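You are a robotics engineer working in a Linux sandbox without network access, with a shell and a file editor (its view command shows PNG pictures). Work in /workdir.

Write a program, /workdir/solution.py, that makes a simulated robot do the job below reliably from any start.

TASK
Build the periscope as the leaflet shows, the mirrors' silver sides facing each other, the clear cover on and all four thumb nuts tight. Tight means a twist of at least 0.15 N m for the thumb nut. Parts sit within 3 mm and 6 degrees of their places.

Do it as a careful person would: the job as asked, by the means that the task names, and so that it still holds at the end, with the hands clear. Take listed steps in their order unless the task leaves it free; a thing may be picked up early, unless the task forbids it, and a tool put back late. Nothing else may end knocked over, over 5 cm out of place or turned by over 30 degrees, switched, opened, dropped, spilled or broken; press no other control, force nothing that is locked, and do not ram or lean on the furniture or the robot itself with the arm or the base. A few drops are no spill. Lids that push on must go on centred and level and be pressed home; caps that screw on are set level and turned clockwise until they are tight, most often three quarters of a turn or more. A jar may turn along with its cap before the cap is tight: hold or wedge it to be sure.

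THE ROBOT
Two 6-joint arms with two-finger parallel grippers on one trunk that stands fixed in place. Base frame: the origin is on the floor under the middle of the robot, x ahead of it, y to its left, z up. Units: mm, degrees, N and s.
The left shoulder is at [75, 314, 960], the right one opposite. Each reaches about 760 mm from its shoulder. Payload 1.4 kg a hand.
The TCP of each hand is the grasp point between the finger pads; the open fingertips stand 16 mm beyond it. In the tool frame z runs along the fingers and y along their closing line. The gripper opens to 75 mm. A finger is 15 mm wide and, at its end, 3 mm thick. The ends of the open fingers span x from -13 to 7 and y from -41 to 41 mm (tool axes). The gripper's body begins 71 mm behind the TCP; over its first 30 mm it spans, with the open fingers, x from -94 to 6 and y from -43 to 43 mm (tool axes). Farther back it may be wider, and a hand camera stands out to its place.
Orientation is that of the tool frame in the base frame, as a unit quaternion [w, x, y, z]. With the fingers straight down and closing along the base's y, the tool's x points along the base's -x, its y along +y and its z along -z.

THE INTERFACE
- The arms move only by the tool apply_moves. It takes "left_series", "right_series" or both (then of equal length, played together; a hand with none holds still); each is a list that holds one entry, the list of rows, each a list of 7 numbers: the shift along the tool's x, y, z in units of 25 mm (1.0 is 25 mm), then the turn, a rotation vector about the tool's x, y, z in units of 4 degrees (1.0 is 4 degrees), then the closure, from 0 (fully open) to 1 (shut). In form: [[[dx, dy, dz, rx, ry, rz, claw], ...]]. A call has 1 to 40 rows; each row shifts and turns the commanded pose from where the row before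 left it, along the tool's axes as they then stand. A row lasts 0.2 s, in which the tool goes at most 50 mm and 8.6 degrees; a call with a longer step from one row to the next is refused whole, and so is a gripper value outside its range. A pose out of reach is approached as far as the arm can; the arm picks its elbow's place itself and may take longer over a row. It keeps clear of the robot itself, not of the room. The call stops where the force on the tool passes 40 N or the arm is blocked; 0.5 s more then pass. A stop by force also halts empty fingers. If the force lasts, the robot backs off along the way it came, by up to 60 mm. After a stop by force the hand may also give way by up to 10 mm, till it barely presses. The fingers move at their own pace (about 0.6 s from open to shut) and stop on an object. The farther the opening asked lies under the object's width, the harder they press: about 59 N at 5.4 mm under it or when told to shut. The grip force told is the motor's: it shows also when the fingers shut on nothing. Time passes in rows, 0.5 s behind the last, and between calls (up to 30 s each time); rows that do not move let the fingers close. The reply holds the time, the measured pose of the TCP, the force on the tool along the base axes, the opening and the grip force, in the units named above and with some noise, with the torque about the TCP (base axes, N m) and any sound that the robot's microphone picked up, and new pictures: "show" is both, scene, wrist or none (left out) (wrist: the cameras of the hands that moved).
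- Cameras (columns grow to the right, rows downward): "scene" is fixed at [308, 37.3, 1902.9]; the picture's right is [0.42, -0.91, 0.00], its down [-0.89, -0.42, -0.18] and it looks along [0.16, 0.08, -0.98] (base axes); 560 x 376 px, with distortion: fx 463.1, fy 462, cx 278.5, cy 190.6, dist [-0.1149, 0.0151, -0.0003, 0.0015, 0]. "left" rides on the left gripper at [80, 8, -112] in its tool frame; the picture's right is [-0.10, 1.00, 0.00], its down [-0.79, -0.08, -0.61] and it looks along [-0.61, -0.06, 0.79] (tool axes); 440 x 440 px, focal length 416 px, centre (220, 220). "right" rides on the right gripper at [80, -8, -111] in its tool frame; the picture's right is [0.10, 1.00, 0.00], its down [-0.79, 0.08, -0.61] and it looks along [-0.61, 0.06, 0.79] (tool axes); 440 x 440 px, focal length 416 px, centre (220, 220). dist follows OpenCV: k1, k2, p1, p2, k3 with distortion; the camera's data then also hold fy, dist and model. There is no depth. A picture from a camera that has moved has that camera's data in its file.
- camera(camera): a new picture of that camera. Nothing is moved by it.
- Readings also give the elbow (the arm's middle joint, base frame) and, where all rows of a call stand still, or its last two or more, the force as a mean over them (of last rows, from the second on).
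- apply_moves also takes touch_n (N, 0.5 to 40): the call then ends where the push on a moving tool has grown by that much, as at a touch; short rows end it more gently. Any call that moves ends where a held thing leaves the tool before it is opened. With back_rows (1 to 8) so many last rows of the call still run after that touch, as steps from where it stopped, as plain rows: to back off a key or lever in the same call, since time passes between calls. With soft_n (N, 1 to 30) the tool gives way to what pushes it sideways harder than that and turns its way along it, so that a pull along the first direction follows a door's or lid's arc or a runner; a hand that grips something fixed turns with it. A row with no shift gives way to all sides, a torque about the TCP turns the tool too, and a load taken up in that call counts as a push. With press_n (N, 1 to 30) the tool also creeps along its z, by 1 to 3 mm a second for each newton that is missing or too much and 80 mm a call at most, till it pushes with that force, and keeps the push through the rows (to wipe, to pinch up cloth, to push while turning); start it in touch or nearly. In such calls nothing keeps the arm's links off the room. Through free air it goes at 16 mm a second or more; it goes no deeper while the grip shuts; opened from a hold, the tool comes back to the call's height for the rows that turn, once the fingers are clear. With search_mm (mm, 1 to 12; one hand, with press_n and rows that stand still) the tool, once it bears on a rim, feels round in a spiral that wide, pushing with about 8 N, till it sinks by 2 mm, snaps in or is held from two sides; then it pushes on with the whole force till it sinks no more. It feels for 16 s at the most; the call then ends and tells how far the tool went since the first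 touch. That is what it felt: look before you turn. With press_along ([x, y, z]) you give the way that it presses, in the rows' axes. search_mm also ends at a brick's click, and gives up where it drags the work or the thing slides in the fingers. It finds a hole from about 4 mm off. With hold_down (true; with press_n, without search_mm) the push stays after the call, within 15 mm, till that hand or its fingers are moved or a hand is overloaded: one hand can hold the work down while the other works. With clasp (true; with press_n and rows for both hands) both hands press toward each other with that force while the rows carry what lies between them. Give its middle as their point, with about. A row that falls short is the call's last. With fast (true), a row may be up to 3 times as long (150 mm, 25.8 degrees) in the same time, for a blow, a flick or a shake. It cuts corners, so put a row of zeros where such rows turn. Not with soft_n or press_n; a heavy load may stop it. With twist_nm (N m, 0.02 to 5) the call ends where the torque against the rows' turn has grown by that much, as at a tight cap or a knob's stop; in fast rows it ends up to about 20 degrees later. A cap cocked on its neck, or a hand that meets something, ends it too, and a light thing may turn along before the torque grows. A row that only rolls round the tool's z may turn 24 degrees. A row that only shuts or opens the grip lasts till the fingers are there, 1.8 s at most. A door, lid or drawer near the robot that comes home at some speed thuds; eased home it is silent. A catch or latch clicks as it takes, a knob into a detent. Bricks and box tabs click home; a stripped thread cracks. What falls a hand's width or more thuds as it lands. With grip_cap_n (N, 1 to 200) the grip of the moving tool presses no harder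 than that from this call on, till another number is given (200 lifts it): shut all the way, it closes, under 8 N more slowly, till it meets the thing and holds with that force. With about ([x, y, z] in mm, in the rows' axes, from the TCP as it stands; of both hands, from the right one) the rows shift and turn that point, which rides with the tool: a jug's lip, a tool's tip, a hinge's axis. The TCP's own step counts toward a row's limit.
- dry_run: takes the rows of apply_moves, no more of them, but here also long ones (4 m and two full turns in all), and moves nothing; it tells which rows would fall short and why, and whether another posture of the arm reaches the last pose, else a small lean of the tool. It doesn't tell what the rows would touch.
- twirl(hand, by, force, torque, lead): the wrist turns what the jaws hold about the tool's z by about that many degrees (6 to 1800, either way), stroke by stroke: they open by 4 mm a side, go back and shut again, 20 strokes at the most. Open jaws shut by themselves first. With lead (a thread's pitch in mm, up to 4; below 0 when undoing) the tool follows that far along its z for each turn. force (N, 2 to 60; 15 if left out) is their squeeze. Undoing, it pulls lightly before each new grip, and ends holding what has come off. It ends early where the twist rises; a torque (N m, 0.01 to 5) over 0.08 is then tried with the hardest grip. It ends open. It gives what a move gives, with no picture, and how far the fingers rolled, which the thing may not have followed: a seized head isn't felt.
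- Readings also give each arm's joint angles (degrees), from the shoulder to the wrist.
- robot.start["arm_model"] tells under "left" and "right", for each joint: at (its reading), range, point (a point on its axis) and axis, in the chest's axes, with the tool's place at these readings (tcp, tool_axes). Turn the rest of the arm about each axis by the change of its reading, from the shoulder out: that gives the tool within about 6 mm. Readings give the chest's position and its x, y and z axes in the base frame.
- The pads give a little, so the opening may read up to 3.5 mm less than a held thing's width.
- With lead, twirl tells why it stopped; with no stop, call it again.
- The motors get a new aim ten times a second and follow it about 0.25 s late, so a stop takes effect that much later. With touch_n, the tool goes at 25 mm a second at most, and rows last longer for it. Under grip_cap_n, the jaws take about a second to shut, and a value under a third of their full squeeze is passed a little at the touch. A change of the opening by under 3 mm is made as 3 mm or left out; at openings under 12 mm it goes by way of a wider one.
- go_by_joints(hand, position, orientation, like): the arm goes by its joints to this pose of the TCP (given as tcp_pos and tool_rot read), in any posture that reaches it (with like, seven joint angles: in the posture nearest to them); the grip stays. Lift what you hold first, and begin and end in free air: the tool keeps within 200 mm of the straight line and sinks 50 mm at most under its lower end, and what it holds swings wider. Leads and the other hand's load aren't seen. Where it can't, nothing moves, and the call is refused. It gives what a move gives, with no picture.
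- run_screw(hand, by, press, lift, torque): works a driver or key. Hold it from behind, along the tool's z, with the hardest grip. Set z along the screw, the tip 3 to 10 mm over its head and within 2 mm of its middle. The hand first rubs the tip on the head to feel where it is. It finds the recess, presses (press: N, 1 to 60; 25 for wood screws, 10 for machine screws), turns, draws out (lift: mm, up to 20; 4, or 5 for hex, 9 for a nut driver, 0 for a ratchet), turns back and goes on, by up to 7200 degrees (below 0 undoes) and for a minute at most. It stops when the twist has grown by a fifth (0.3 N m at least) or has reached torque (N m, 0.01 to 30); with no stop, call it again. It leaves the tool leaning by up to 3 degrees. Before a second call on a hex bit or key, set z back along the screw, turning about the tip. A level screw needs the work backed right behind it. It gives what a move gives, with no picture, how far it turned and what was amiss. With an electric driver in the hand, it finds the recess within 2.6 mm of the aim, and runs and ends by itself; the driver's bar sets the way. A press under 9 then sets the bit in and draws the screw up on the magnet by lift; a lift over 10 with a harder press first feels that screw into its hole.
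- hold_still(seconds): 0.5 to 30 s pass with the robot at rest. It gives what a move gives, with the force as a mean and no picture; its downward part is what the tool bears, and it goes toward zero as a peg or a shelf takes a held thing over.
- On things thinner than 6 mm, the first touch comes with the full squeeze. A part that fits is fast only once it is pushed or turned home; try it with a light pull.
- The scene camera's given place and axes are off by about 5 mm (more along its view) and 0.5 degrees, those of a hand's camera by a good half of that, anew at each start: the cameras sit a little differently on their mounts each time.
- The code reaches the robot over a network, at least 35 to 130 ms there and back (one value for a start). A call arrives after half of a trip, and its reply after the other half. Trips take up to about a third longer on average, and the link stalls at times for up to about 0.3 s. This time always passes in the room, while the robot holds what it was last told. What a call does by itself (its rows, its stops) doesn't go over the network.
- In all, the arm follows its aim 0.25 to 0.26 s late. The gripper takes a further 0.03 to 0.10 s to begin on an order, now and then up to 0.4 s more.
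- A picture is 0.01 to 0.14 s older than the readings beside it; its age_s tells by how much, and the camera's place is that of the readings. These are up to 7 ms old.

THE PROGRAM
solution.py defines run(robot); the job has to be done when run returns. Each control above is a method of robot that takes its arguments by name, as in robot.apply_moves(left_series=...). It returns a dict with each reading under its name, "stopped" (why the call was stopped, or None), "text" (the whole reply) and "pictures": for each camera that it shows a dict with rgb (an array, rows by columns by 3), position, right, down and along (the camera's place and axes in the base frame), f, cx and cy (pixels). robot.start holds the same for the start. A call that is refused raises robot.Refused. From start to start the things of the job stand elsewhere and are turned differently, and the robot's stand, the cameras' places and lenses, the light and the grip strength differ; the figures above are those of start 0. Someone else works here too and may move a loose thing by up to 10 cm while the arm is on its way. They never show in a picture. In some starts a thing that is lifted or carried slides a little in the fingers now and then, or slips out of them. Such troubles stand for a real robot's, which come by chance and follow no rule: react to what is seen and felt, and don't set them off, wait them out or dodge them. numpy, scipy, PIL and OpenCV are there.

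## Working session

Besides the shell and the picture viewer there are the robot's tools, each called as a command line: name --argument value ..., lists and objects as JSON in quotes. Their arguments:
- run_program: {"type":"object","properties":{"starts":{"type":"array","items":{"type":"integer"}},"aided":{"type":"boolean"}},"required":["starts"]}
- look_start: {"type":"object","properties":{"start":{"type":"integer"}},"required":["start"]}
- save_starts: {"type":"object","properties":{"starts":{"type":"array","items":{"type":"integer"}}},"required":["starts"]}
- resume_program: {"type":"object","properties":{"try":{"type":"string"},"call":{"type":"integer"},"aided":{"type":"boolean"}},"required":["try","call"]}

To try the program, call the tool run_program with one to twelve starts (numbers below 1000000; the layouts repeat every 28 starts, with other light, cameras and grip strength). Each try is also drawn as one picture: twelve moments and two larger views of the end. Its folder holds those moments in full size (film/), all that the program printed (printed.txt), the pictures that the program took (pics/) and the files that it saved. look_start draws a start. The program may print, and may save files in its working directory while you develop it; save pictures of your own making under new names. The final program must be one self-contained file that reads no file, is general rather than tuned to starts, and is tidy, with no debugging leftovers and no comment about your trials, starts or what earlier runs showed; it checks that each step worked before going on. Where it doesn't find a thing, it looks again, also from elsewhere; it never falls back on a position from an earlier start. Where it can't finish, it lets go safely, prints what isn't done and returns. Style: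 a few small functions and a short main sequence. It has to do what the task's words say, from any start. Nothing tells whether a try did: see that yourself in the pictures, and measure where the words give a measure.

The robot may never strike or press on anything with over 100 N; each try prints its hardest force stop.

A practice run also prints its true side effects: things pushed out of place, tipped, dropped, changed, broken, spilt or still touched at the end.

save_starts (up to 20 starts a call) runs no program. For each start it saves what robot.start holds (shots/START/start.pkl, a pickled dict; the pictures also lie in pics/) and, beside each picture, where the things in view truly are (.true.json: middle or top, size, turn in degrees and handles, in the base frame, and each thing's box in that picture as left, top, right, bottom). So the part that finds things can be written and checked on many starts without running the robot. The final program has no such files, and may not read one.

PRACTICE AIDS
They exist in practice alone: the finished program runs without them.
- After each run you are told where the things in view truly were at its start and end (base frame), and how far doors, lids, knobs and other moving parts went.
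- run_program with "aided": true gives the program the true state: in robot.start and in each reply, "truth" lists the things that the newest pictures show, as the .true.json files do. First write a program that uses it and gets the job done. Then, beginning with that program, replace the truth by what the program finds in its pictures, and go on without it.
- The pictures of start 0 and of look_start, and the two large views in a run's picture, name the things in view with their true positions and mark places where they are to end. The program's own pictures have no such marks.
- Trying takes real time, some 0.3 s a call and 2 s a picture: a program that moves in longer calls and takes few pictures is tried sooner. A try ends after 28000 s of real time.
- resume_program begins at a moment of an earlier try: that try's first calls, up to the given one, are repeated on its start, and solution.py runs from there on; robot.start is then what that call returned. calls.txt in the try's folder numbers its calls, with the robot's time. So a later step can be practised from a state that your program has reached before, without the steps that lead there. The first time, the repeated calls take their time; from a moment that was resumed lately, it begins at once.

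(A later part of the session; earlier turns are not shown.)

```bash
cd /workdir; for s in 0 7 26; do echo == $s; grep -v "measure.*True" runs/013_start$s/dbg.txt | cut -c1-200; done
```

```text
== 0
[49] measure r cover's board False [67, 197] [ 522.92 -157.46  -89.11] d [0. 0. 0.] local 
[49] measure r cover's board False [107, 196] [ 522.92 -157.46  -89.11] d [0. 0. 0.] local 
[49] measure r cover's board False [50, 56] [ 522.92 -157.46  -89.11] d [0. 0. 0.] local 
[52] SURVEY [535.52 219.56  -7.12] [551.81 392.68   0.66] [ 522.92 -157.46  -89.11] [ 557.18 -153.19  748.84] {np.int64(6): np.False_, np.int64(7): np.False_} [ 0.49 -0.95 -0.74 -1.34  0.33 -0.42] [ 0
[52] route board 9 [535.52 219.56  -7.12] [455.52 139.56  40.88]
[67] grasp l [-0.3   0.21  0.03 -0.01  0.19  0.07] 16.2
[87] grasp l [ 0.5   0.   -0.82 -0.03 -0.03 -0.08] 7.0
[106] insert True [ 0.15 -0.21  0.05  0.37 -0.35  0.32] [0.3 0.6 2.8]
[111] PART 0 end wall (array([ 0.04,  0.01, -0.94,  0.32,  0.92, -0.1 ]), np.float64(1.0))
[124] grasp l [-0.28  0.22 -0.1  -0.02  0.09  0.07] 7.2
[139] insert True [-0.58 -0.98 -0.13  0.52 -0.4   0.37] [ 1.8 -1.2  7. ]
[144] PART 1 end wall (array([-0.1 , -0.02, -0.28, -0.46, -0.28,  0.16]), np.float64(0.9873417721518988))
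[144] route rack 4 [551.87 395.22  -0.31] [521.87 395.22  -6.31]
[156] grasp l [-0.13  0.21  0.15 -0.05  0.34  0.12] 7.2
[163] route rack 4 [550.91 394.54  -0.56] [520.91 394.54  -6.56]
[176] grasp l [-0.11  0.    0.01  0.03  0.17  0.11] 7.2
[183] route rack 4 [549.61 393.77  -1.07] [519.61 393.77  -1.07]
[197] grasp l [-0.65 -0.57 -1.28 -0.01  0.27 -0.21] 7.2
[204] route rack 4 [546.69 394.37  -0.25] [516.69 394.37  -0.25]
[215] grasp l [-0.15  0.21  1.15 -0.14  0.13  0.1 ] 7.2
[222] route rack 3 [544.49 395.32   0.24] [524.49 385.32  -5.76]
[234] grasp l [-0.05  0.01 -0.91 -0.12  0.1  -0.1 ] 7.2
[241] route rack 3 [544.2  395.05   0.4 ] [524.2  385.05  -5.6 ]
[252] grasp l [-0.    0.02 -0.09 -0.19  0.11  0.27] 7.2
[259] FAILED the rack could not be brought into reach
[259] route rack 3 [544.05 394.93   0.41] [524.05 384.93  -5.59]
[274] grasp l [-0.34  0.08 -1.44 -0.28  0.17  0.08] 7.2
[281] route rack 3 [544.15 394.26   0.41] [524.15 384.26  -5.59]
[295] grasp l [-0.37 -0.17 -0.49 -0.08  0.29  0.22] 7.2
[302] route rack 3 [544.36 394.86   0.34] [524.36 384.86  -5.66]
[314] grasp l [-0.23 -0.12  0.25  0.22  0.13  0.04] 7.2
[321] route rack 3 [543.89 393.9    0.41] [523.89 393.9   -5.59]
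[336] grasp l [ 0.03  0.49 -0.45  0.19  0.14 -0.  ] 7.2
[343] route rack 3 [543.38 395.65  -0.71] [523.38 395.65  -6.71]
[359] grasp l [-0.14  0.54 -0.36 -0.01  0.1   0.03] 7.2
[365] route rack 3 [542.94 397.14  -1.54] [522.94 397.14  -7.54]
[379] grasp l [ 0.2   0.58  0.61  0.04 -0.02  0.21] 7.2
[385] FAILED the rack could not be brought into reach
[385] route rack 3 [542.23 397.34  -2.31] [522.23 397.34  -8.31]
[401] grasp l [-0.54 -0.22 -1.55 -0.08  0.    0.09] 7.2
[407] route rack 3 [542.04 399.15  -3.55] [522.04 389.15  -3.55]
[421] grasp l [-0.38 -0.04 -1.81  0.08 -0.1   0.04] 7.2
[428] route rack 3 [541.83 399.45  -3.56] [521.83 389.45  -3.56]
[439] grasp l [-0.21 -0.16 -0.33 -0.1   0.26  0.19] 7.2
[446] route rack 3 [541.36 399.96  -3.28] [521.36 389.96  -3.28]
[460]   ! apply_moves {} stopped in row 1 (left hand): the force on the tool passed its limit at 45 N (the readings are from after the stop); the commanded pose is now the measured one ['stops so far:
[461]   ! apply_moves {} None ['stops so far: 1, the hardest at 45 N']
[462]   ! apply_moves {'grip_cap_n': 200} None ['stops so far: 1, the hardest at 45 N']
[462] grasp l [-1.39  0.33 -0.21  0.02 -0.01 -0.18] 7.2
[463]   ! apply_moves {} None ['stops so far: 1, the hardest at 45 N']
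[464]   ! apply_moves {'grip_cap_n': 200} None ['stops so far: 1, the hardest at 45 N']
[465]   ! apply_moves {} None ['stops so far: 1, the hardest at 45 N']
[466]   ! apply_moves {} None ['stops so far: 1, the hardest at 45 N']
[467]   ! hold_still {'seconds': 0.5} None ['stops so far: 1, the hardest at 45 N']
[468] route rack 3 [540.62 398.47  -3.31] [520.62 398.47  -3.31]
[469]   ! apply_moves {} None ['stops so far: 1, the hardest at 45 N']
[470]   ! hold_still {'seconds': 0.5} None ['stops so far: 1, the hardest at 45 N']
[472]   ! apply_moves {} None ['stops so far: 1, the hardest at 45 N']
[473]   ! hold_still {'seconds': 0.5} None ['stops so far: 1, the hardest at 45 N']
[475]   ! apply_moves {} None ['stops so far: 1, the hardest at 45 N']
[476]   ! apply_moves {} None ['stops so far: 1, the hardest at 45 N']
[477]   ! apply_moves {} None ['stops so far: 1, the hardest at 45 N']
[478]   ! apply_moves {} None ['stops so far: 1, the hardest at 45 N']
[479]   ! apply_moves {} None ['stops so far: 1, the hardest at 45 N']
[480]   ! apply_moves {} None ['stops so far: 1, the hardest at 45 N']
[481]   ! apply_moves {'grip_cap_n': 200} None ['stops so far: 1, the hardest at 45 N']
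[481] grasp l [-0.62 -0.28 -0.21  0.08 -0.13  0.04] 7.2
[482]   ! apply_moves {} None ['stops so far: 1, the hardest at 45 N']
[483]   ! apply_moves {'grip_cap_n': 200} None ['stops so far: 1, the hardest at 45 N']
[484]   ! apply_moves {} None ['stops so far: 1, the hardest at 45 N']
[485]   ! apply_moves {} None ['stops so far: 1, the hardest at 45 N']
[486]   ! hold_still {'seconds': 0.5} None ['stops so far: 1, the hardest at 45 N']
[487] route rack 3 [540.39 399.39  -3.17] [520.39 399.39  -3.17]
[488]   ! apply_moves {} None ['stops so far: 1, the hardest at 45 N']
[489]   ! hold_still {'seconds': 0.5} None ['stops so far: 1, the hardest at 45 N']
[491]   ! apply_moves {} None ['stops so far: 1, the hardest at 45 N']
[492]   ! hold_still {'seconds': 0.5} None ['stops so far: 1, the hardest at 45 N']
[494]   ! apply_moves {} None ['stops so far: 1, the hardest at 45 N']
[495]   ! apply_moves {} None ['stops so far: 1, the hardest at 45 N']
[496]   ! apply_moves {} None ['stops so far: 1, the hardest at 45 N']
[497]   ! apply_moves {} None ['stops so far: 1, the hardest at 45 N']
[498]   ! apply_moves {} None ['stops so far: 1, the hardest at 45 N']
[499]   ! apply_moves {} None ['stops so far: 1, the hardest at 45 N']
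[500]   ! apply_moves {} None ['stops so far: 1, the hardest at 45 N']
[501]   ! apply_moves {} None ['stops so far: 1, the hardest at 45 N']
[502]   ! apply_moves {'grip_cap_n': 200} None ['stops so far: 1, the hardest at 45 N']
[502] grasp l [-0.48  0.24 -0.41  0.03 -0.16  0.12] 7.2
[503]   ! apply_moves {} None ['stops so far: 1, the hardest at 45 N']
[504]   ! apply_moves {'grip_cap_n': 200} None ['stops so far: 1, the hardest at 45 N']
[505]   ! apply_moves {} None ['stops so far: 1, the hardest at 45 N']
[506]   ! apply_moves {} None ['stops so far: 1, the hardest at 45 N']
[507]   ! hold_still {'seconds': 0.5} None ['stops so far: 1, the hardest at 45 N']
[508] FAILED the rack could not be brought into reach
[508] route rack 3 [540.28 399.9   -3.1 ] [520.28 399.9   -3.1 ]
[509]   ! apply_moves {} None ['stops so far: 1, the hardest at 45 N']
[510]   ! hold_still {'seconds': 0.5} None ['stops so far: 1, the hardest at 45 N']
[512]   ! apply_moves {} None ['stops so far: 1, the hardest at 45 N']
[513]   ! hold_still {'seconds': 0.5} None ['stops so far: 1, the hardest at 45 N']
[515]   ! apply_moves {} None ['stops so far: 1, the hardest at 45 N']
[516]   ! apply_moves {} None ['stops so far: 1, the hardest at 45 N']
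[517]   ! apply_moves {} None ['stops so far: 1, the hardest at 45 N']
[518]   ! apply_moves {} None ['stops so far: 1, the hardest at 45 N']
[519]   ! apply_moves {} None ['stops so far: 1, the hardest at 45 N']
[520]   ! apply_moves {} None ['stops so far: 1, the hardest at 45 N']
[521]   ! apply_moves {'grip_cap_n': 200} None ['stops so far: 1, the hardest at 45 N']
[521] grasp l [-1.24 -0.79 -1.66  0.    0.35 -0.01] 7.2
[522]   ! apply_moves {} None ['stops so far: 1, the hardest at 45 N']
[523]   ! apply_moves {'grip_cap_n': 200} None ['stops so far: 1, the hardest at 45 N']
[524]   ! apply_moves {} None ['stops so far: 1, the hardest at 45 N']
[525]   ! apply_moves {} None ['stops so far: 1, the hardest at 45 N']
[526]   ! apply_moves {} None ['stops so far: 1, the hardest at 45 N']
[527]   ! hold_still {'seconds': 0.5} None ['stops so far: 1, the hardest at 45 N']
[528] route rack 3 [540.64 399.32  -3.1 ] [520.64 399.32  -3.1 ]
[529]   ! apply_moves {} None ['stops so far: 1, the hardest at 45 N']
[530]   ! hold_still {'seconds': 0.5} None ['stops so far: 1, the hardest at 45 N']
[532]   ! apply_moves {} None ['stops so far: 1, the hardest at 45 N']
[533]   ! hold_still {'seconds': 0.5} None ['stops so far: 1, the hardest at 45 N']
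[535]   ! apply_moves {} None ['stops so far: 1, the hardest at 45 N']
[536]   ! apply_moves {} None ['stops so far: 1, the hardest at 45 N']
[537]   ! apply_moves {} None ['stops so far: 1, the hardest at 45 N']
[538]   ! apply_moves {} None ['stops so far: 1, the hardest at 45 N']
[539]   ! apply_moves {} None ['stops so far: 1, the hardest at 45 N']
[540]   ! apply_moves {} None ['stops so far: 1, the hardest at 45 N']
[541]   ! apply_moves {} None ['stops so far: 1, the hardest at 45 N']
[542]   ! apply_moves {'grip_cap_n': 200} None ['stops so far: 1, the hardest at 45 N']
[542] grasp l [-0.61 -0.06 -0.95  0.02  0.13  0.12] 7.2
[543]   ! apply_moves {} None ['stops so far: 1, the hardest at 45 N']
[544]   ! apply_moves {'grip_cap_n': 200} None ['stops so far: 1, the hardest at 45 N']
[545]   ! apply_moves {} None ['stops so far: 1, the hardest at 45 N']
[546]   ! apply_moves {} None ['stops so far: 1, the hardest at 45 N']
[547]   ! hold_still {'seconds': 0.5} None ['stops so far: 1, the hardest at 45 N']
[548] route rack 3 [539.88 399.67  -3.01] [519.88 399.67  -3.01]
[549]   ! apply_moves {} None ['stops so far: 1, the hardest at 45 N']
[550]   ! hold_still {'seconds': 0.5} None ['stops so far: 1, the hardest at 45 N']
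[552]   ! apply_moves {} None ['stops so far: 1, the hardest at 45 N']
[553]   ! hold_still {'seconds': 0.5} None ['stops so far: 1, the hardest at 45 N']
[555]   ! apply_moves {} None ['stops so far: 1, the hardest at 45 N']
[556]   ! apply_moves {} None ['stops so far: 1, the hardest at 45 N']
[557]   ! apply_moves {} None ['stops so far: 1, the hardest at 45 N']
[558]   ! apply_moves {} None ['stops so far: 1, the hardest at 45 N']
[559]   ! apply_moves {} None ['stops so far: 1, the hardest at 45 N']
[560]   ! apply_moves {} None ['stops so far: 1, the hardest at 45 N']
[561]   ! apply_moves {} None ['stops so far: 1, the hardest at 45 N']
[562]   ! apply_moves {} None ['stops so far: 1, the hardest at 45 N']
[563]   ! apply_moves {} None ['stops so far: 1, the hardest at 45 N']
[564]   ! apply_moves {'grip_cap_n': 200} None ['stops so far: 1, the hardest at 45 N']
[564] grasp l [ 0.31 -0.19 -0.05  0.04  0.18 -0.08] 7.2
[565]   ! apply_moves {} None ['stops so far: 1, the hardest at 45 N']
[566]   ! apply_moves {'grip_cap_n': 200} None ['stops so far: 1, the hardest at 45 N']
[567]   ! apply_moves {} None ['stops so far: 1, the hardest at 45 N']
[568]   ! apply_moves {} None ['stops so far: 1, the hardest at 45 N']
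[569]   ! hold_still {'seconds': 0.5} None ['stops so far: 1, the hardest at 45 N']
[570] route rack 3 [539.65 399.4   -2.96] [519.65 399.4   -2.96]
[571]   ! apply_moves {} None ['stops so far: 1, the hardest at 45 N']
[572]   ! hold_still {'seconds': 0.5} None ['stops so far: 1, the hardest at 45 N']
[574]   ! apply_moves {} None ['stops so far: 1, the hardest at 45 N']
[575]   ! hold_still {'seconds': 0.5} None ['stops so far: 1, the hardest at 45 N']
[577]   ! apply_moves {} None ['stops so far: 1, the hardest at 45 N']
[578]   ! apply_moves {} None ['stops so far: 1, the hardest at 45 N']
[579]   ! apply_moves {} None ['stops so far: 1, the hardest at 45 N']
[580]   ! apply_moves {} None ['stops so far: 1, the hardest at 45 N']
[581]   ! apply_moves {} None ['stops so far: 1, the hardest at 45 N']
[582]   ! apply_moves {} None ['stops so far: 1, the hardest at 45 N']
[583]   ! apply_moves {} None ['stops so far: 1, the hardest at 45 N']
[584]   ! apply_moves {} None ['stops so far: 1, the hardest at 45 N']
[585]   ! apply_moves {'grip_cap_n': 200} None ['stops so far: 1, the hardest at 45 N']
[585] grasp l [-1.28 -1.11 -2.05 -0.    0.31 -0.1 ] 7.2
[586]   ! apply_moves {} None ['stops so far: 1, the hardest at 45 N']
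[587]   ! apply_moves {'grip_cap_n': 200} None ['stops so far: 1, the hardest at 45 N']
[588]   ! apply_moves {} None ['stops so far: 1, the hardest at 45 N']
[589]   ! apply_moves {} None ['stops so far: 1, the hardest at 45 N']
[590]   ! apply_moves {} None ['stops so far: 1, the hardest at 45 N']
[591]   ! hold_still {'seconds': 0.5} None ['stops so far: 1, the hardest at 45 N']
[592] route rack 3 [539.44 400.85  -2.63] [519.44 400.85  -2.63]
[593]   ! apply_moves {} None ['stops so far: 1, the hardest at 45 N']
[594]   ! hold_still {'seconds': 0.5} None ['stops so far: 1, the hardest at 45 N']
[596]   ! apply_moves {} None ['stops so far: 1, the hardest at 45 N']
[597]   ! hold_still {'seconds': 0.5} None ['stops so far: 1, the hardest at 45 N']
[599]   ! apply_moves {} None ['stops so far: 1, the hardest at 45 N']
[600]   ! apply_moves {} None ['stops so far: 1, the hardest at 45 N']
[601]   ! apply_moves {} None ['stops so far: 1, the hardest at 45 N']
[602]   ! apply_moves {} None ['stops so far: 1, the hardest at 45 N']
[603]   ! apply_moves {'grip_cap_n': 200} None ['stops so far: 1, the hardest at 45 N']
[603] grasp l [-0.17 -0.23 -0.9  -0.07  0.21  0.17] 7.2
[604]   ! apply_moves {} None ['stops so far: 1, the hardest at 45 N']
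[605]   ! apply_moves {'grip_cap_n': 200} None ['stops so far: 1, the hardest at 45 N']
[606]   ! apply_moves {} None ['stops so far: 1, the hardest at 45 N']
[607]   ! apply_moves {} None ['stops so far: 1, the hardest at 45 N']
[608]   ! hold_still {'seconds': 0.5} None ['stops so far: 1, the hardest at 45 N']
[609] route rack 3 [538.77 399.91  -2.67] [518.77 399.91  -2.67]
[610]   ! apply_moves {} None ['stops so far: 1, the hardest at 45 N']
[611]   ! hold_still {'seconds': 0.5} None ['stops so far: 1, the hardest at 45 N']
[613]   ! apply_moves {} None ['stops so far: 1, the hardest at 45 N']
[614]   ! hold_still {'seconds': 0.5} None ['stops so far: 1, the hardest at 45 N']
[616]   ! apply_moves {} None ['stops so far: 1, the hardest at 45 N']
[617]   ! apply_moves {} None ['stops so far: 1, the hardest at 45 N']
[618]   ! apply_moves {} None ['stops so far: 1, the hardest at 45 N']
[619]   ! apply_moves {} None ['stops so far: 1, the hardest at 45 N']
[620]   ! apply_moves {} None ['stops so far: 1, the hardest at 45 N']
[621]   ! apply_moves {} None ['stops so far: 1, the hardest at 45 N']
[622]   ! apply_moves {} None ['stops so far: 1, the hardest at 45 N']
[623]   ! apply_moves {'grip_cap_n': 200} None ['stops so far: 1, the hardest at 45 N']
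[623] grasp l [ 0.14 -0.26 -1.06  0.03 -0.3   0.06] 7.2
[624]   ! apply_moves {} None ['stops so far: 1, the hardest at 45 N']
[625]   ! apply_moves {'grip_cap_n': 200} None ['stops so far: 1, the hardest at 45 N']
[626]   ! apply_moves {} None ['stops so far: 1, the hardest at 45 N']
< truncated lines 209-477 >
...0} None ['stops so far: 1, the hardest at 45 N']
[909]   ! hold_still {'seconds': 0.5} None ['stops so far: 1, the hardest at 45 N']
[910] PART 4 pane (array([ 0.14, -0.16,  0.2 , -0.06,  1.31,  0.36]), np.float64(0.9882352941176471))
[911]   ! apply_moves {} None ['stops so far: 1, the hardest at 45 N']
[912]   ! hold_still {'seconds': 0.5} None ['stops so far: 1, the hardest at 45 N']
[914]   ! apply_moves {} None ['stops so far: 1, the hardest at 45 N']
[915]   ! hold_still {'seconds': 0.5} None ['stops so far: 1, the hardest at 45 N']
[917]   ! apply_moves {} None ['stops so far: 1, the hardest at 45 N']
[918]   ! apply_moves {} None ['stops so far: 1, the hardest at 45 N']
[919]   ! apply_moves {} None ['stops so far: 1, the hardest at 45 N']
[920]   ! apply_moves {} None ['stops so far: 1, the hardest at 45 N']
[921]   ! apply_moves {'grip_cap_n': 200} None ['stops so far: 1, the hardest at 45 N']
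[921] grasp l [ 0.06 -0.14  0.31  0.11  0.32  0.05] 7.2
[922]   ! apply_moves {} None ['stops so far: 1, the hardest at 45 N']
[923]   ! apply_moves {} None ['stops so far: 1, the hardest at 45 N']
[924]   ! hold_still {'seconds': 0.5} None ['stops so far: 1, the hardest at 45 N']
[926]   ! apply_moves {} None ['stops so far: 1, the hardest at 45 N']
[927]   ! hold_still {'seconds': 0.5} None ['stops so far: 1, the hardest at 45 N']
[929]   ! apply_moves {} None ['stops so far: 1, the hardest at 45 N']
[930]   ! hold_still {'seconds': 0.5} None ['stops so far: 1, the hardest at 45 N']
[932]   ! apply_moves {} None ['stops so far: 1, the hardest at 45 N']
[933]   ! apply_moves {} None ['stops so far: 1, the hardest at 45 N']
[934]   ! apply_moves {} None ['stops so far: 1, the hardest at 45 N']
[935]   ! apply_moves {} None ['stops so far: 1, the hardest at 45 N']
[936]   ! apply_moves {} None ['stops so far: 1, the hardest at 45 N']
[937]   ! apply_moves {} None ['stops so far: 1, the hardest at 45 N']
[938]   ! apply_moves {} None ['stops so far: 1, the hardest at 45 N']
[939]   ! apply_moves {} None ['stops so far: 1, the hardest at 45 N']
[940]   ! apply_moves {} None ['stops so far: 1, the hardest at 45 N']
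[940] insert True [ 2.21 -0.84 -1.    0.37  0.93 -0.01] [-0.5 -1.   1.3]
[941]   ! apply_moves {'grip_cap_n': 200} None ['stops so far: 1, the hardest at 45 N']
[942]   ! apply_moves {} None ['stops so far: 1, the hardest at 45 N']
[943]   ! apply_moves {'grip_cap_n': 200} None ['stops so far: 1, the hardest at 45 N']
[944]   ! hold_still {'seconds': 0.5} None ['stops so far: 1, the hardest at 45 N']
[945] PART 5 pane (array([-0.12,  0.13,  0.93, -0.18, -1.56,  0.36]), np.float64(1.0))
[946]   ! apply_moves {} None ['stops so far: 1, the hardest at 45 N']
[947]   ! hold_still {'seconds': 0.5} None ['stops so far: 1, the hardest at 45 N']
[949]   ! apply_moves {} None ['stops so far: 1, the hardest at 45 N']
[950]   ! hold_still {'seconds': 0.5} None ['stops so far: 1, the hardest at 45 N']
[952]   ! apply_moves {} None ['stops so far: 1, the hardest at 45 N']
[953]   ! apply_moves {} None ['stops so far: 1, the hardest at 45 N']
[954]   ! apply_moves {} None ['stops so far: 1, the hardest at 45 N']
[955]   ! apply_moves {} None ['stops so far: 1, the hardest at 45 N']
[956]   ! apply_moves {} None ['stops so far: 1, the hardest at 45 N']
[957]   ! apply_moves {} None ['stops so far: 1, the hardest at 45 N']
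[958]   ! apply_moves {'grip_cap_n': 200} None ['stops so far: 1, the hardest at 45 N']
[958] grasp l [-0.52 -0.5  -0.8   0.14  0.05 -0.16] 7.2
[959]   ! apply_moves {} None ['stops so far: 1, the hardest at 45 N']
[960]   ! apply_moves {} None ['stops so far: 1, the hardest at 45 N']
[961]   ! hold_still {'seconds': 0.5} None ['stops so far: 1, the hardest at 45 N']
[963]   ! apply_moves {} None ['stops so far: 1, the hardest at 45 N']
[964]   ! hold_still {'seconds': 0.5} None ['stops so far: 1, the hardest at 45 N']
[966]   ! apply_moves {} None ['stops so far: 1, the hardest at 45 N']
[967]   ! hold_still {'seconds': 0.5} None ['stops so far: 1, the hardest at 45 N']
[969]   ! apply_moves {} None ['stops so far: 1, the hardest at 45 N']
[970]   ! apply_moves {} None ['stops so far: 1, the hardest at 45 N']
[971]   ! apply_moves {} None ['stops so far: 1, the hardest at 45 N']
[972]   ! apply_moves {} None ['stops so far: 1, the hardest at 45 N']
[973]   ! apply_moves {} None ['stops so far: 1, the hardest at 45 N']
[974]   ! apply_moves {} None ['stops so far: 1, the hardest at 45 N']
[974] insert True [-0.28 -0.17  0.03 -0.03 -0.48 -0.13] [-5.6 -0.2  1.5]
[975]   ! apply_moves {'grip_cap_n': 200} None ['stops so far: 1, the hardest at 45 N']
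[976]   ! apply_moves {} None ['stops so far: 1, the hardest at 45 N']
[977]   ! apply_moves {'grip_cap_n': 200} None ['stops so far: 1, the hardest at 45 N']
[978]   ! hold_still {'seconds': 0.5} None ['stops so far: 1, the hardest at 45 N']
[979] PART 6 mirror (array([ 0.03, -0.28,  0.5 , -0.43, -0.97,  0.15]), np.float64(1.0))
[980]   ! apply_moves {} None ['stops so far: 1, the hardest at 45 N']
[981]   ! hold_still {'seconds': 0.5} None ['stops so far: 1, the hardest at 45 N']
[983]   ! apply_moves {} None ['stops so far: 1, the hardest at 45 N']
[984]   ! hold_still {'seconds': 0.5} None ['stops so far: 1, the hardest at 45 N']
[986]   ! apply_moves {} None ['stops so far: 1, the hardest at 45 N']
[987]   ! apply_moves {} None ['stops so far: 1, the hardest at 45 N']
[988]   ! apply_moves {} None ['stops so far: 1, the hardest at 45 N']
[989]   ! apply_moves {} None ['stops so far: 1, the hardest at 45 N']
[990]   ! apply_moves {} None ['stops so far: 1, the hardest at 45 N']
[991]   ! apply_moves {'grip_cap_n': 200} None ['stops so far: 1, the hardest at 45 N']
[991] grasp l [-0.34  0.31  0.66  0.05 -0.26 -0.06] 7.2
[992]   ! apply_moves {} None ['stops so far: 1, the hardest at 45 N']
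[993]   ! apply_moves {} None ['stops so far: 1, the hardest at 45 N']
[994]   ! apply_moves {} None ['stops so far: 1, the hardest at 45 N']
[995]   ! hold_still {'seconds': 0.5} None ['stops so far: 1, the hardest at 45 N']
[997]   ! apply_moves {} None ['stops so far: 1, the hardest at 45 N']
[998]   ! hold_still {'seconds': 0.5} None ['stops so far: 1, the hardest at 45 N']
[1000]   ! apply_moves {} None ['stops so far: 1, the hardest at 45 N']
[1001]   ! hold_still {'seconds': 0.5} None ['stops so far: 1, the hardest at 45 N']
[1003]   ! apply_moves {} None ['stops so far: 1, the hardest at 45 N']
[1004]   ! apply_moves {} None ['stops so far: 1, the hardest at 45 N']
[1005]   ! apply_moves {} None ['stops so far: 1, the hardest at 45 N']
[1005] insert False [-2.67  0.31 -8.07  0.03 -0.82  0.55] [-2.7  1.9 12.8]
[1006]   ! apply_moves {} None ['stops so far: 1, the hardest at 45 N']
[1007]   ! apply_moves {} None ['stops so far: 1, the hardest at 45 N']
[1008]   ! hold_still {'seconds': 0.5} None ['stops so far: 1, the hardest at 45 N']
[1010]   ! apply_moves {} None ['stops so far: 1, the hardest at 45 N']
[1011]   ! hold_still {'seconds': 0.5} None ['stops so far: 1, the hardest at 45 N']
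[1013]   ! apply_moves {} None ['stops so far: 1, the hardest at 45 N']
[1014]   ! hold_still {'seconds': 0.5} None ['stops so far: 1, the hardest at 45 N']
[1016]   ! apply_moves {} None ['stops so far: 1, the hardest at 45 N']
[1017]   ! apply_moves {} None ['stops so far: 1, the hardest at 45 N']
[1018]   ! apply_moves {} None ['stops so far: 1, the hardest at 45 N']
[1019]   ! apply_moves {} None ['stops so far: 1, the hardest at 45 N']
[1020]   ! apply_moves {} None ['stops so far: 1, the hardest at 45 N']
[1021]   ! apply_moves {} None ['stops so far: 1, the hardest at 45 N']
[1022]   ! apply_moves {} None ['stops so far: 1, the hardest at 45 N']
[1023]   ! apply_moves {} None ['stops so far: 1, the hardest at 45 N']
[1024]   ! apply_moves {} None ['stops so far: 1, the hardest at 45 N']
[1024] insert True [ 0.83 -0.5   0.11 -0.27 -0.48  0.18] [ 2.1 -2.5  8.3]
[1025]   ! apply_moves {'grip_cap_n': 200} None ['stops so far: 1, the hardest at 45 N']
[1026]   ! apply_moves {} None ['stops so far: 1, the hardest at 45 N']
[1027]   ! apply_moves {'grip_cap_n': 200} None ['stops so far: 1, the hardest at 45 N']
[1028]   ! hold_still {'seconds': 0.5} None ['stops so far: 1, the hardest at 45 N']
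[1029] PART 7 mirror (array([-0.17, -0.1 ,  1.09, -0.38, -0.53,  0.25]), np.float64(1.0))
[1030]   ! apply_moves {} None ['stops so far: 1, the hardest at 45 N']
[1031]   ! apply_moves {} None ['stops so far: 1, the hardest at 45 N']
[1032]   ! hold_still {'seconds': 0.5} None ['stops so far: 1, the hardest at 45 N']
[1034]   ! apply_moves {} None ['stops so far: 1, the hardest at 45 N']
[1035]   ! apply_moves {} None ['stops so far: 1, the hardest at 45 N']
[1036]   ! hold_still {'seconds': 0.5} None ['stops so far: 1, the hardest at 45 N']
[1038]   ! apply_moves {} None ['stops so far: 1, the hardest at 45 N']
[1039]   ! hold_still {'seconds': 0.5} None ['stops so far: 1, the hardest at 45 N']
[1041]   ! apply_moves {} None ['stops so far: 1, the hardest at 45 N']
[1042]   ! apply_moves {} None ['stops so far: 1, the hardest at 45 N']
[1043]   ! apply_moves {} None ['stops so far: 1, the hardest at 45 N']
[1044]   ! apply_moves {} None ['stops so far: 1, the hardest at 45 N']
[1045]   ! apply_moves {} None ['stops so far: 1, the hardest at 45 N']
[1046]   ! apply_moves {'grip_cap_n': 200} None ['stops so far: 1, the hardest at 45 N']
[1046] grasp r [-0.15 -0.06 -0.64  0.02  0.1  -0.09] 21.7
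[1047]   ! apply_moves {} None ['stops so far: 1, the hardest at 45 N']
[1048]   ! apply_moves {} None ['stops so far: 1, the hardest at 45 N']
[1049]   ! apply_moves {} None ['stops so far: 1, the hardest at 45 N']
[1050]   ! hold_still {'seconds': 0.5} None ['stops so far: 1, the hardest at 45 N']
[1052]   ! apply_moves {} None ['stops so far: 1, the hardest at 45 N']
[1053]   ! hold_still {'seconds': 0.5} None ['stops so far: 1, the hardest at 45 N']
[1055]   ! apply_moves {} None ['stops so far: 1, the hardest at 45 N']
[1056]   ! apply_moves {} None ['stops so far: 1, the hardest at 45 N']
[1057]   ! apply_moves {} None ['stops so far: 1, the hardest at 45 N']
[1058]   ! apply_moves {} None ['stops so far: 1, the hardest at 45 N']
[1059]   ! apply_moves {} None ['stops so far: 1, the hardest at 45 N']
[1060]   ! apply_moves {} None ['stops so far: 1, the hardest at 45 N']
[1061]   ! apply_moves {} None ['stops so far: 1, the hardest at 45 N']
[1062]   ! apply_moves {} None ['stops so far: 1, the hardest at 45 N']
[1063]   ! apply_moves {} None ['stops so far: 1, the hardest at 45 N']
[1064]   ! apply_moves {'grip_cap_n': 200} None ['stops so far: 1, the hardest at 45 N']
[1065]   ! apply_moves {} None ['stops so far: 1, the hardest at 45 N']
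[1065] COVER -0.6845793146693495
[1066]   ! apply_moves {} None ['stops so far: 1, the hardest at 45 N']
[1067]   ! hold_still {'seconds': 0.5} None ['stops so far: 1, the hardest at 45 N']
== 7
[16] measure l board False [55, 478] [0. 0. 0.] d [0. 0. 0.] local 
[53] SURVEY [500.46  13.13 -83.39] [444.65 292.88   0.31] [ 423.54 -276.93    6.94] [ 420.21 -241.14  751.7 ] {np.int64(6): np.False_, np.int64(7): np.False_} [ 0.29  0.25 -1.8   1.79 -1.05  0.26] [ 0
[53] route board 9 [500.46  13.13 -83.39] [ 420.46   23.13 -119.39]
[65] grasp l [ 0.11 -0.06 -0.88  0.12  0.23  0.03] 16.3
[86] grasp l [-0.94  0.42 -1.54  0.05  0.17  0.11] 7.1
[104] insert False [-2.45  0.25 -6.55 -0.48 -0.68 -0.4 ] [-3.9  3.4  9.2]
[123] insert True [ 0.38  0.88  0.62 -0.34 -0.27 -0.44] [ 1.2 -1.8  4.9]
[128] PART 0 end wall (array([-0.1 , -0.17, -1.19, -0.16, -1.05,  0.11]), np.float64(1.0))
[141] grasp l [-0.34  0.12 -1.1  -0.01 -0.16  0.08] 7.1
[160] insert True [ 0.08 -1.09 -0.58  0.2  -0.1  -0.07] [-3.7  2.1  4.3]
[165] PART 1 end wall (array([ 0.05, -0.11, -0.11,  0.  , -0.07,  0.25]), np.float64(0.9230769230769231))
[176] grasp l [-0.54 -0.12 -0.46  0.12  0.07  0.23] 7.1
[196] insert True [ 0.49 -0.29 -0.48  0.04  0.32 -0.08] [ 3.1 -3.   5.3]
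[201] PART 2 long wall (array([-0.01,  0.34, -0.92,  0.93, -0.91,  0.06]), np.float64(0.9883720930232558))
[217] grasp l [-0.8  -0.19 -0.43 -0.05  0.14 -0.14] 7.1
[236] insert True [-0.62  0.39 -0.92 -0.09  0.23 -0.06] [0.2 1.2 4.1]
[241] PART 3 long wall (array([-0.03,  0.21, -0.05,  0.44, -0.04,  0.23]), np.float64(1.0))
[253] grasp l [-0.39 -0.36  0.16  0.23 -0.04  0.08] 7.1
[271] insert False [  4.48   0.88 -13.13  -0.27   2.44   0.45] [-3.4  5.4 10.8]
[289] insert False [  4.22   0.8  -12.69  -0.01   2.43   0.38] [-1.6  5.4 10.5]
[307] insert False [  4.85   1.21 -12.28  -0.42   2.98   0.29] [ 4.9  0.4 13.9]
[308] FAILED the pane does not go into its groove
== 26
[16] measure l board False [57, 516] [0. 0. 0.] d [0. 0. 0.] local 
[54] SURVEY [563.52 -17.79  53.7 ] [546.26 246.36   0.29] [ 529.59 -338.44    9.  ] [ 499.81 -260.44  750.52] {np.int64(6): np.False_, np.int64(7): np.False_} [ 0.26 -0.27 -1.49  1.13 -1.53  2.2 ] [ 0
[54] FAILED there is no room to move the board
[54] FAILED there is no room to move the board
[54] FAILED there is no room to move the board
[54] FAILED there is no room to move the board
[54] FAILED there is no room to move the board
[54] FAILED there is no room to move the board
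[54] FAILED there is no room to move the board
[54] FAILED there is no room to move the board
[54] FAILED there is no room to move the board
[54] FAILED there is no room to move the board
[54] FAILED there is no room to move the board
[54] FAILED there is no room to move the board
[54] FAILED there is no room to move the board
[54] FAILED there is no room to move the board
[54] FAILED there is no room to move the board
[54] FAILED there is no room to move the board
[54] FAILED there is no room to move the board
[54] FAILED there is no room to move the board
[54] FAILED there is no room to move the board
[54] FAILED there is no room to move the board
[54] FAILED there is no room to move the board
[54] FAILED there is no room to move the board
[54] FAILED there is no room to move the board
[54] FAILED there is no room to move the board
[54] Traceback (most recent call last):
  File "solution.py", line 1247, in run
    try: main(_Rob(robot))
         ~~~~^^^^^^^^^^^^^
  File "solution.py", line 1278, in main
    say('COVER',fit_cover(b))
                ~~~~~~~~~^^^
  File "solution.py", line 1178, in fit_cover
    bring(bench, board, lambda poses, spare: board_suits(bench, poses, spare))
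    ~~~~~^^^^^^^^^^^^^^^^^^^^^^^^^^^^^^^^^^^^^^^^^^^^^^^^^^^^^^^^^^^^^^^^^^^^^
  File "solution.py", line 1051, in bring
    drag(bench, tray, route(bench, tray, lambda poses: suits(poses, 6)))
                      ~~~~~^^^^^^^^^^^^^^^^^^^^^^^^^^^^^^^^^^^^^^^^^^^^
  File "solution.py", line 1256, in g
    r=f(*a,**k);say(name,*fmt(r,*a,**k));return r
  File "solution.py", line 1022, in route
    raise Failed(f"there is no room to move the {tray.name}")
<run_path>.Failed: there is no room to move the board
```

```bash
cd /workdir && ls && ls runs | tail -5 && wc -l src/*.py dev/*.py && cat src/a_base.py
```

```text
dev
pics
runs
shots
solution.py
src
start0
v
011_start7
012_start7
013_start0
013_start26
013_start7
   297 src/a_base.py
   449 src/b_see.py
   119 src/c_things.py
   208 src/d_move.py
   132 src/e_parts.py
     8 dev/build.py
    10 dev/c0.py
    27 dev/c1.py
    16 dev/c2.py
    26 dev/c3.py
    15 dev/c4.py
    16 dev/c5.py
    17 dev/c6.py
    26 dev/c7.py
    17 dev/c8.py
    82 dev/core.py
    47 dev/e1.py
    25 dev/e2.py
    45 dev/e3.py
    33 dev/e4.py
    13 dev/e5.py
    26 dev/f1.py
    12 dev/f2.py
    58 dev/hook.py
    27 dev/k1.py
    13 dev/lay.py
     9 dev/logs.py
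    19 dev/m1.py
    28 dev/m2.py
    20 dev/m3.py
    36 dev/m4.py
    18 dev/m4b.py
    32 dev/m5.py
    51 dev/m6.py
    26 dev/m7.py
    15 dev/n1.py
    12 dev/n2.py
    23 dev/n3.py
  1205 dev/prog.py
    13 dev/r1.py
    35 dev/replay.py
    15 dev/sheet.py
    33 dev/t1.py
    16 dev/t2.py
    12 dev/t3.py
    16 dev/t4.py
    96 dev/vis.py
  3494 total
"""Builds the periscope: walls, panes, mirrors, cover, thumb nuts.

Lengths are in mm and angles in degrees; poses are 4 x 4 matrices.  The hand cameras do all the
seeing.  Every picture of the board or the rack also refines the arms' joint offsets.
"""
from itertools import product

import cv2
import numpy as np
from numpy.linalg import inv, norm
from scipy.ndimage import binary_dilation
from scipy.spatial.transform import Rotation

TABLE, TRAY_TOP = 740.0, 757.0
THICK, HEIGHT, SUNK = 8.0, 58.0, 10.0
LENGTH = {"end wall": 63.0, "long wall": 137.0, "pane": 75.0, "mirror": 70.0}
# In the leaflet's order.  A mirror's silver side is to face along its groove's y.
GROOVES = [(kind, s * x, s * y, angle + 90 - 90 * s) for kind, x, y, angle in (
    ("end wall", 104, 0, 90), ("long wall", -39.5, 39, 0), ("pane", 70.5, 39, 180),
    ("mirror", 66, 0, 45)) for s in (1, -1)]
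SLOTS = [("long wall", 104, 0, 90), ("long wall", 52, 0, 90)] + [
    (kind, x, y, 90) for kind, x in (("end wall", 0), ("pane", -52), ("mirror", -104))
    for y in (52, -52)]
STUDS, STUD_TOP = list(product((119, -119), (49, -49))), 65.5
# Outline of a finger in the tool frame, with y counted from its pad.
FINGER_BACK = np.array([[5.8, 2.8, 14.5], [5.91, 7.48, -12.03], [6.14, 19.45, -41.11]])
FINGER_PAD = np.array([[4, .15, 15.42], [-5.25, .12, 15.38], [-17.92, .11, 1.12],
                       [-45.13, 1.92, -29.38]])
TIP = 15.5
UP = np.array([0.0, 0.0, 1.0])


class Failed(Exception):
    """A step did not work."""


# ---------------------------------------------------------------- geometry

def pose(position=(0, 0, 0), rotation=np.eye(3)):
    T = np.eye(4)
    T[:3, :3], T[:3, 3] = rotation, position
    return T


def shift(x=0.0, y=0.0, z=0.0):
    return pose((x, y, z))


def turn(x=0.0, y=0.0, z=0.0):
    return pose(rotation=cv2.Rodrigues(np.radians([x, y, z]))[0])


def twist(T):
    return np.r_[T[:3, 3], Rotation.from_matrix(T[:3, :3]).as_rotvec(degrees=True)]


def untwist(v):
    return shift(*v[:3]) @ turn(*v[3:])


def gap(A, B):
    """Shift and turn from pose A to pose B, along the base axes."""
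    return np.r_[B[:3, 3] - A[:3, 3], twist(B @ inv(A))[3:]]


def nudged(T, v):
    return pose(T[:3, 3] + v[:3], (turn(*v[3:]) @ T)[:3, :3])


def apply(T, points):
    """Points moved by a pose, or a list of them by each pose of an array."""
    origin = T[:3, 3] if T.ndim == 2 else T[..., None, :3, 3]
    return np.asarray(points, float) @ T[..., :3, :3].swapaxes(-1, -2) + origin


def level(place, z):
    """The pose at height z for a place (x, y, yaw), or for an array of places."""
    x, y, yaw = np.moveaxis(np.asarray(place, float), -1, 0)
    c, s, o = np.cos(np.radians(yaw)), np.sin(np.radians(yaw)), 0 * x
    rows = [[c, -s, o, x], [s, c, o, y], [o, o, o + 1, o + z], [o, o, o, o + 1]]
    return np.moveaxis(np.array(rows), (0, 1), (-2, -1))


def unit(v):
    return v / (norm(v, axis=-1, keepdims=True) + 1e-12)


def wrap(angle, period=360):
    return (angle + period / 2) % period - period / 2


def bearing(v):
    return np.degrees(np.arctan2(v[1], v[0]))


def facing(azimuth, lean=0.0):
    """Fingers down, the camera looking toward azimuth; lean swings the fingertips that way."""
    return turn(z=azimuth) @ turn(y=180 - lean)


def raised(T, by):
    return shift(z=by) @ T


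def corners(half):
    return np.array(list(product((1, -1), repeat=3))) * half


def clearance(points, blocks):
    """How far lists of points keep from blocks: (pose of the top, half sizes, rounding)."""
    least = np.full(points.shape[:-2], np.inf)
    for T, half, rounding in blocks:
        local = apply(inv(T), points)
        beyond = abs(local[..., :2]) - half[:2]
        aside = norm(np.maximum(beyond, 0), axis=-1) + np.minimum(beyond.max(-1), 0) - rounding
        least = np.minimum(least, np.maximum(aside, local[..., 2]).min(-1))
    return least


# ---------------------------------------------------------------- the arms

class Arm:
    """One arm.  Poses are true poses: the readings corrected by the joint offsets."""

    # From the shoulder out: each joint's place in the link before it, and its axis.
    LINKS = [((0, 0, 0), 2), ((20, 0, 0), 1), ((0, 0, 264), 1), ((-60, 0, 245), 1),
             ((0, 0, 74), 0), ((0, 0, 0), 2)]
    TOOL = np.array([44, 0, 166.3])
    SAG = np.array([0, .05, .3, .4, 1, 0])

    def __init__(self, robot, side, errors):
        self.robot, self.side, self.offsets, self.mount_error = robot, side, errors[:6], errors[6:]
        self.root = np.r_[robot.start["arm_model"][side]["point"][0][:2],
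                          robot.start["chest position"][2]]
        self.claw, self.balance = 0.0, np.ones(3, np.float32)
        self.take(robot.start)
        self.command = self.reading
        camera = robot.start["pictures"][side]
        axes = Rotation.from_matrix(np.c_[camera["right"], camera["down"], camera["along"]])
        self.given_mount = inv(self.reading) @ pose(camera["position"], axes.as_matrix())

    def chain(self, q):
        """The tool's pose and each joint's axis and place."""
        T, axes, points = pose(self.root), [], []
        for (place, k), angle in zip(self.LINKS, q):
            T = T @ pose(place, turn(*np.eye(3)[k] * angle)[:3, :3])
            axes.append(T[:3, k])
            points.append(T[:3, 3])
        return T @ pose(self.TOOL), np.array(axes), np.array(points)

    def solve(self, T):
        """The joint angles for a pose or an array of poses, and the span from shoulder to wrist."""
        axes = T[..., :3, :3]
        x, y, z = np.moveaxis(T[..., :3, 3] - axes @ self.TOOL - self.root, -1, 0)
        out = bearing([x, y])
        axes = np.moveaxis(level(np.stack([x, y, -out], -1), 0)[..., :3, :3] @ axes, (-2, -1), (0, 1))
        pitch = wrap(bearing(axes[::-2, 2]) - 150) + 150
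        ahead = np.hypot(x, y) - 20 - 74 * np.sin(np.radians(pitch))
        above = z - 74 * np.cos(np.radians(pitch))
        span, upper, fore = np.hypot(ahead, above), 264, np.hypot(60, 245)
        bend = np.arccos(np.clip((span ** 2 - upper ** 2 - fore ** 2) / (2 * upper * fore), -1, 1))
        shoulder = bearing([above, ahead]) - bearing([upper + fore * np.cos(bend),
                                                      fore * np.sin(bend)])
        elbow = np.degrees(bend) + bearing([245, 60])
        return np.stack([out, shoulder, elbow, pitch - shoulder - elbow,
                         -np.degrees(np.arcsin(axes[1, 2])), bearing(axes[1, 1::-1])], -1), span

    def sag(self, q):
        T, axes, at = self.chain(q)
        loads = [(apply(T, [-20, 0, -110]), 1), (at[3], .5), ((at[2] + at[3]) / 2, .8),
                 (at[2], .8), ((at[1] + at[2]) / 2, 1)]
        levers = [sum((p - at[j]) * kg for p, kg in loads[:n])
                  for j, n in enumerate((5, 5, 3, 1, 1, 1))]
        return self.SAG * (axes * np.cross(levers, -0.0098 * UP)).sum(1)

    def joints_for(self, T):
        """The joint readings at which the tool truly has pose T."""
        q = self.solve(T)[0] - self.offsets
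        return q - self.sag(q)

    def room(self, *poses):
        """The degrees that the tightest joint has to spare at these poses (or arrays of them)."""
        q, span = self.solve(np.array(poses))
        _, _, elbow, pitch, yaw, roll = np.moveaxis(q - self.offsets, -1, 0)
        return np.min([(515.5 - span) / 2, 150 - elbow, elbow - 17.5, 88 - abs(pitch),
                       70 - abs(yaw), 118 - abs(roll)], axis=(0, 1))

    @property
    def pose(self):
        return self.chain(self.bent + self.offsets)[0]

    @property
    def mount(self):
        return self.given_mount @ untwist(self.mount_error)

    def take(self, reply):
        """Keeps the readings of a reply."""
        self.reply = reply
        w, x, y, z = reply[self.side + "_tool_rot"]
        self.reading = pose(reply[self.side + "_tcp_pos"],
                            Rotation.from_quat([x, y, z, w]).as_matrix())
        self.q = self.solve(self.reading)[0]
        self.bent = self.q + self.sag(self.q)
        self.opening = reply[self.side + "_opening"]
        self.force = np.array(reply[self.side + "_force"])
        return reply

    def play(self, path, still=0, **options):
        """Commands the tool through a list of poses in the readings' terms."""
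        rows, last = [], self.command
        for T in list(path) + [path[-1]] * still:
            rows.append([*map(float, twist(inv(last) @ T) / np.repeat([25, 4], 3)), self.claw])
            last = T
        for first in range(0, len(rows), 40):
            series = {self.side + "_series": [rows[first:first + 40]]}
            reply = self.take(self.robot.apply_moves(**series, **options))
            self.command = last
            if reply["stopped"] or "out of reach" in reply["text"]:
                self.command = self.reading
                break
        return reply

    def line(self, start, end, step):
        way = gap(start, end)
        count = int(max(norm(way[:3]) / step, norm(way[3:]) / 7)) + 1
        return [nudged(start, way * (k + 1) / count) for k in range(count)]

    def reading_for(self, T):
        return self.chain(self.joints_for(T))[0]

    def move(self, *poses, step=25, **options):
        """Goes along straight lines."""
        path = [self.command]
        for T in poses:
            path += self.line(path[-1], self.reading_for(T), step)
        return self.play(path[1:], **options)

    def travel(self, T):
        """Goes through free air, turning the way that the joints allow."""
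        self.follow()
        start, end = self.solve(self.command)[0], self.joints_for(T)
        lowest = min(self.command[2, 3], self.chain(end)[0][2, 3])
        path = [self.command]
        for share in np.linspace(0, 1, int(abs(end - start).max() / 6) + 2)[1:]:
            point = self.chain(start + (end - start) * share)[0]
            point[2, 3] = max(point[2, 3], lowest)
            path += self.line(path[-1], point, 40)
        if self.play(path[1:])["stopped"]:
            raise Failed(f"the {self.side} arm was stopped on its way")
        slack = gap(self.reading, path[-1])
        if norm(slack[:3]) > 6 or norm(slack[3:]) > 2:
            self.command = self.reading
            self.move(T)
        self.follow()

    def follow(self):
        """The robot's own command is never told, but a free hand rests close to it."""
        self.command = nudged(self.command, gap(self.command, self.reading) / 2)

    def settle(self, T, within=0.3, tries=7):
        """Works the joints' friction out until the tool stands at T."""
        goal = self.reading_for(T)
        for _ in range(tries):
            miss = gap(self.reading, goal)
            if norm(miss[:2]) < within and abs(miss[2]) < 3 * within and norm(miss[3:]) < within:
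                break
            self.play(self.line(self.command, nudged(self.command, miss * 0.8), 25))
        self.command = self.reading

    def grip(self, opening, force=200):
        self.claw = float(np.clip(1 - opening / 75, 0, 1))
        self.play([self.command], still=1, grip_cap_n=force)
        return self.opening

    def above(self, T, height):
        """T raised, and leaning outward as far as the arm needs to get there."""
        axis = unit(np.cross(T[:3, 3] - self.root, UP))
        poses = np.array([nudged(T, np.r_[UP * height, axis * lean]) for lean in range(0, 45, 3)])
        return poses[np.minimum(self.room(poses), 3).argmax()]

    def aimed(self, target, distance, orientation):
        """The pose from which the camera sees target between the fingertips."""
        camera = orientation @ self.mount
        sight = unit(apply(orientation, [0, 0, TIP]) - camera[:3, 3])
        return shift(*(target - camera[:3, 3] - sight * distance)) @ orientation

    def look(self):
        self.take(self.robot.hold_still(seconds=0.5))
        return View(self, self.robot.camera(camera=self.side)["pictures"][self.side])

    def look_at(self, target, distance, aside=0):
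        """A view of a point, as nearly from above as the arm can get it."""
        out = bearing(target - self.root)
        poses = np.array([self.aimed(target, distance, facing(out + aside * share, lean))
                          for share in (1, 0.5) for lean in range(0, 36, 5)])
        self.travel(self.above(poses[np.minimum(self.room(poses), 3).argmax()], 0))
        return self.look()
```

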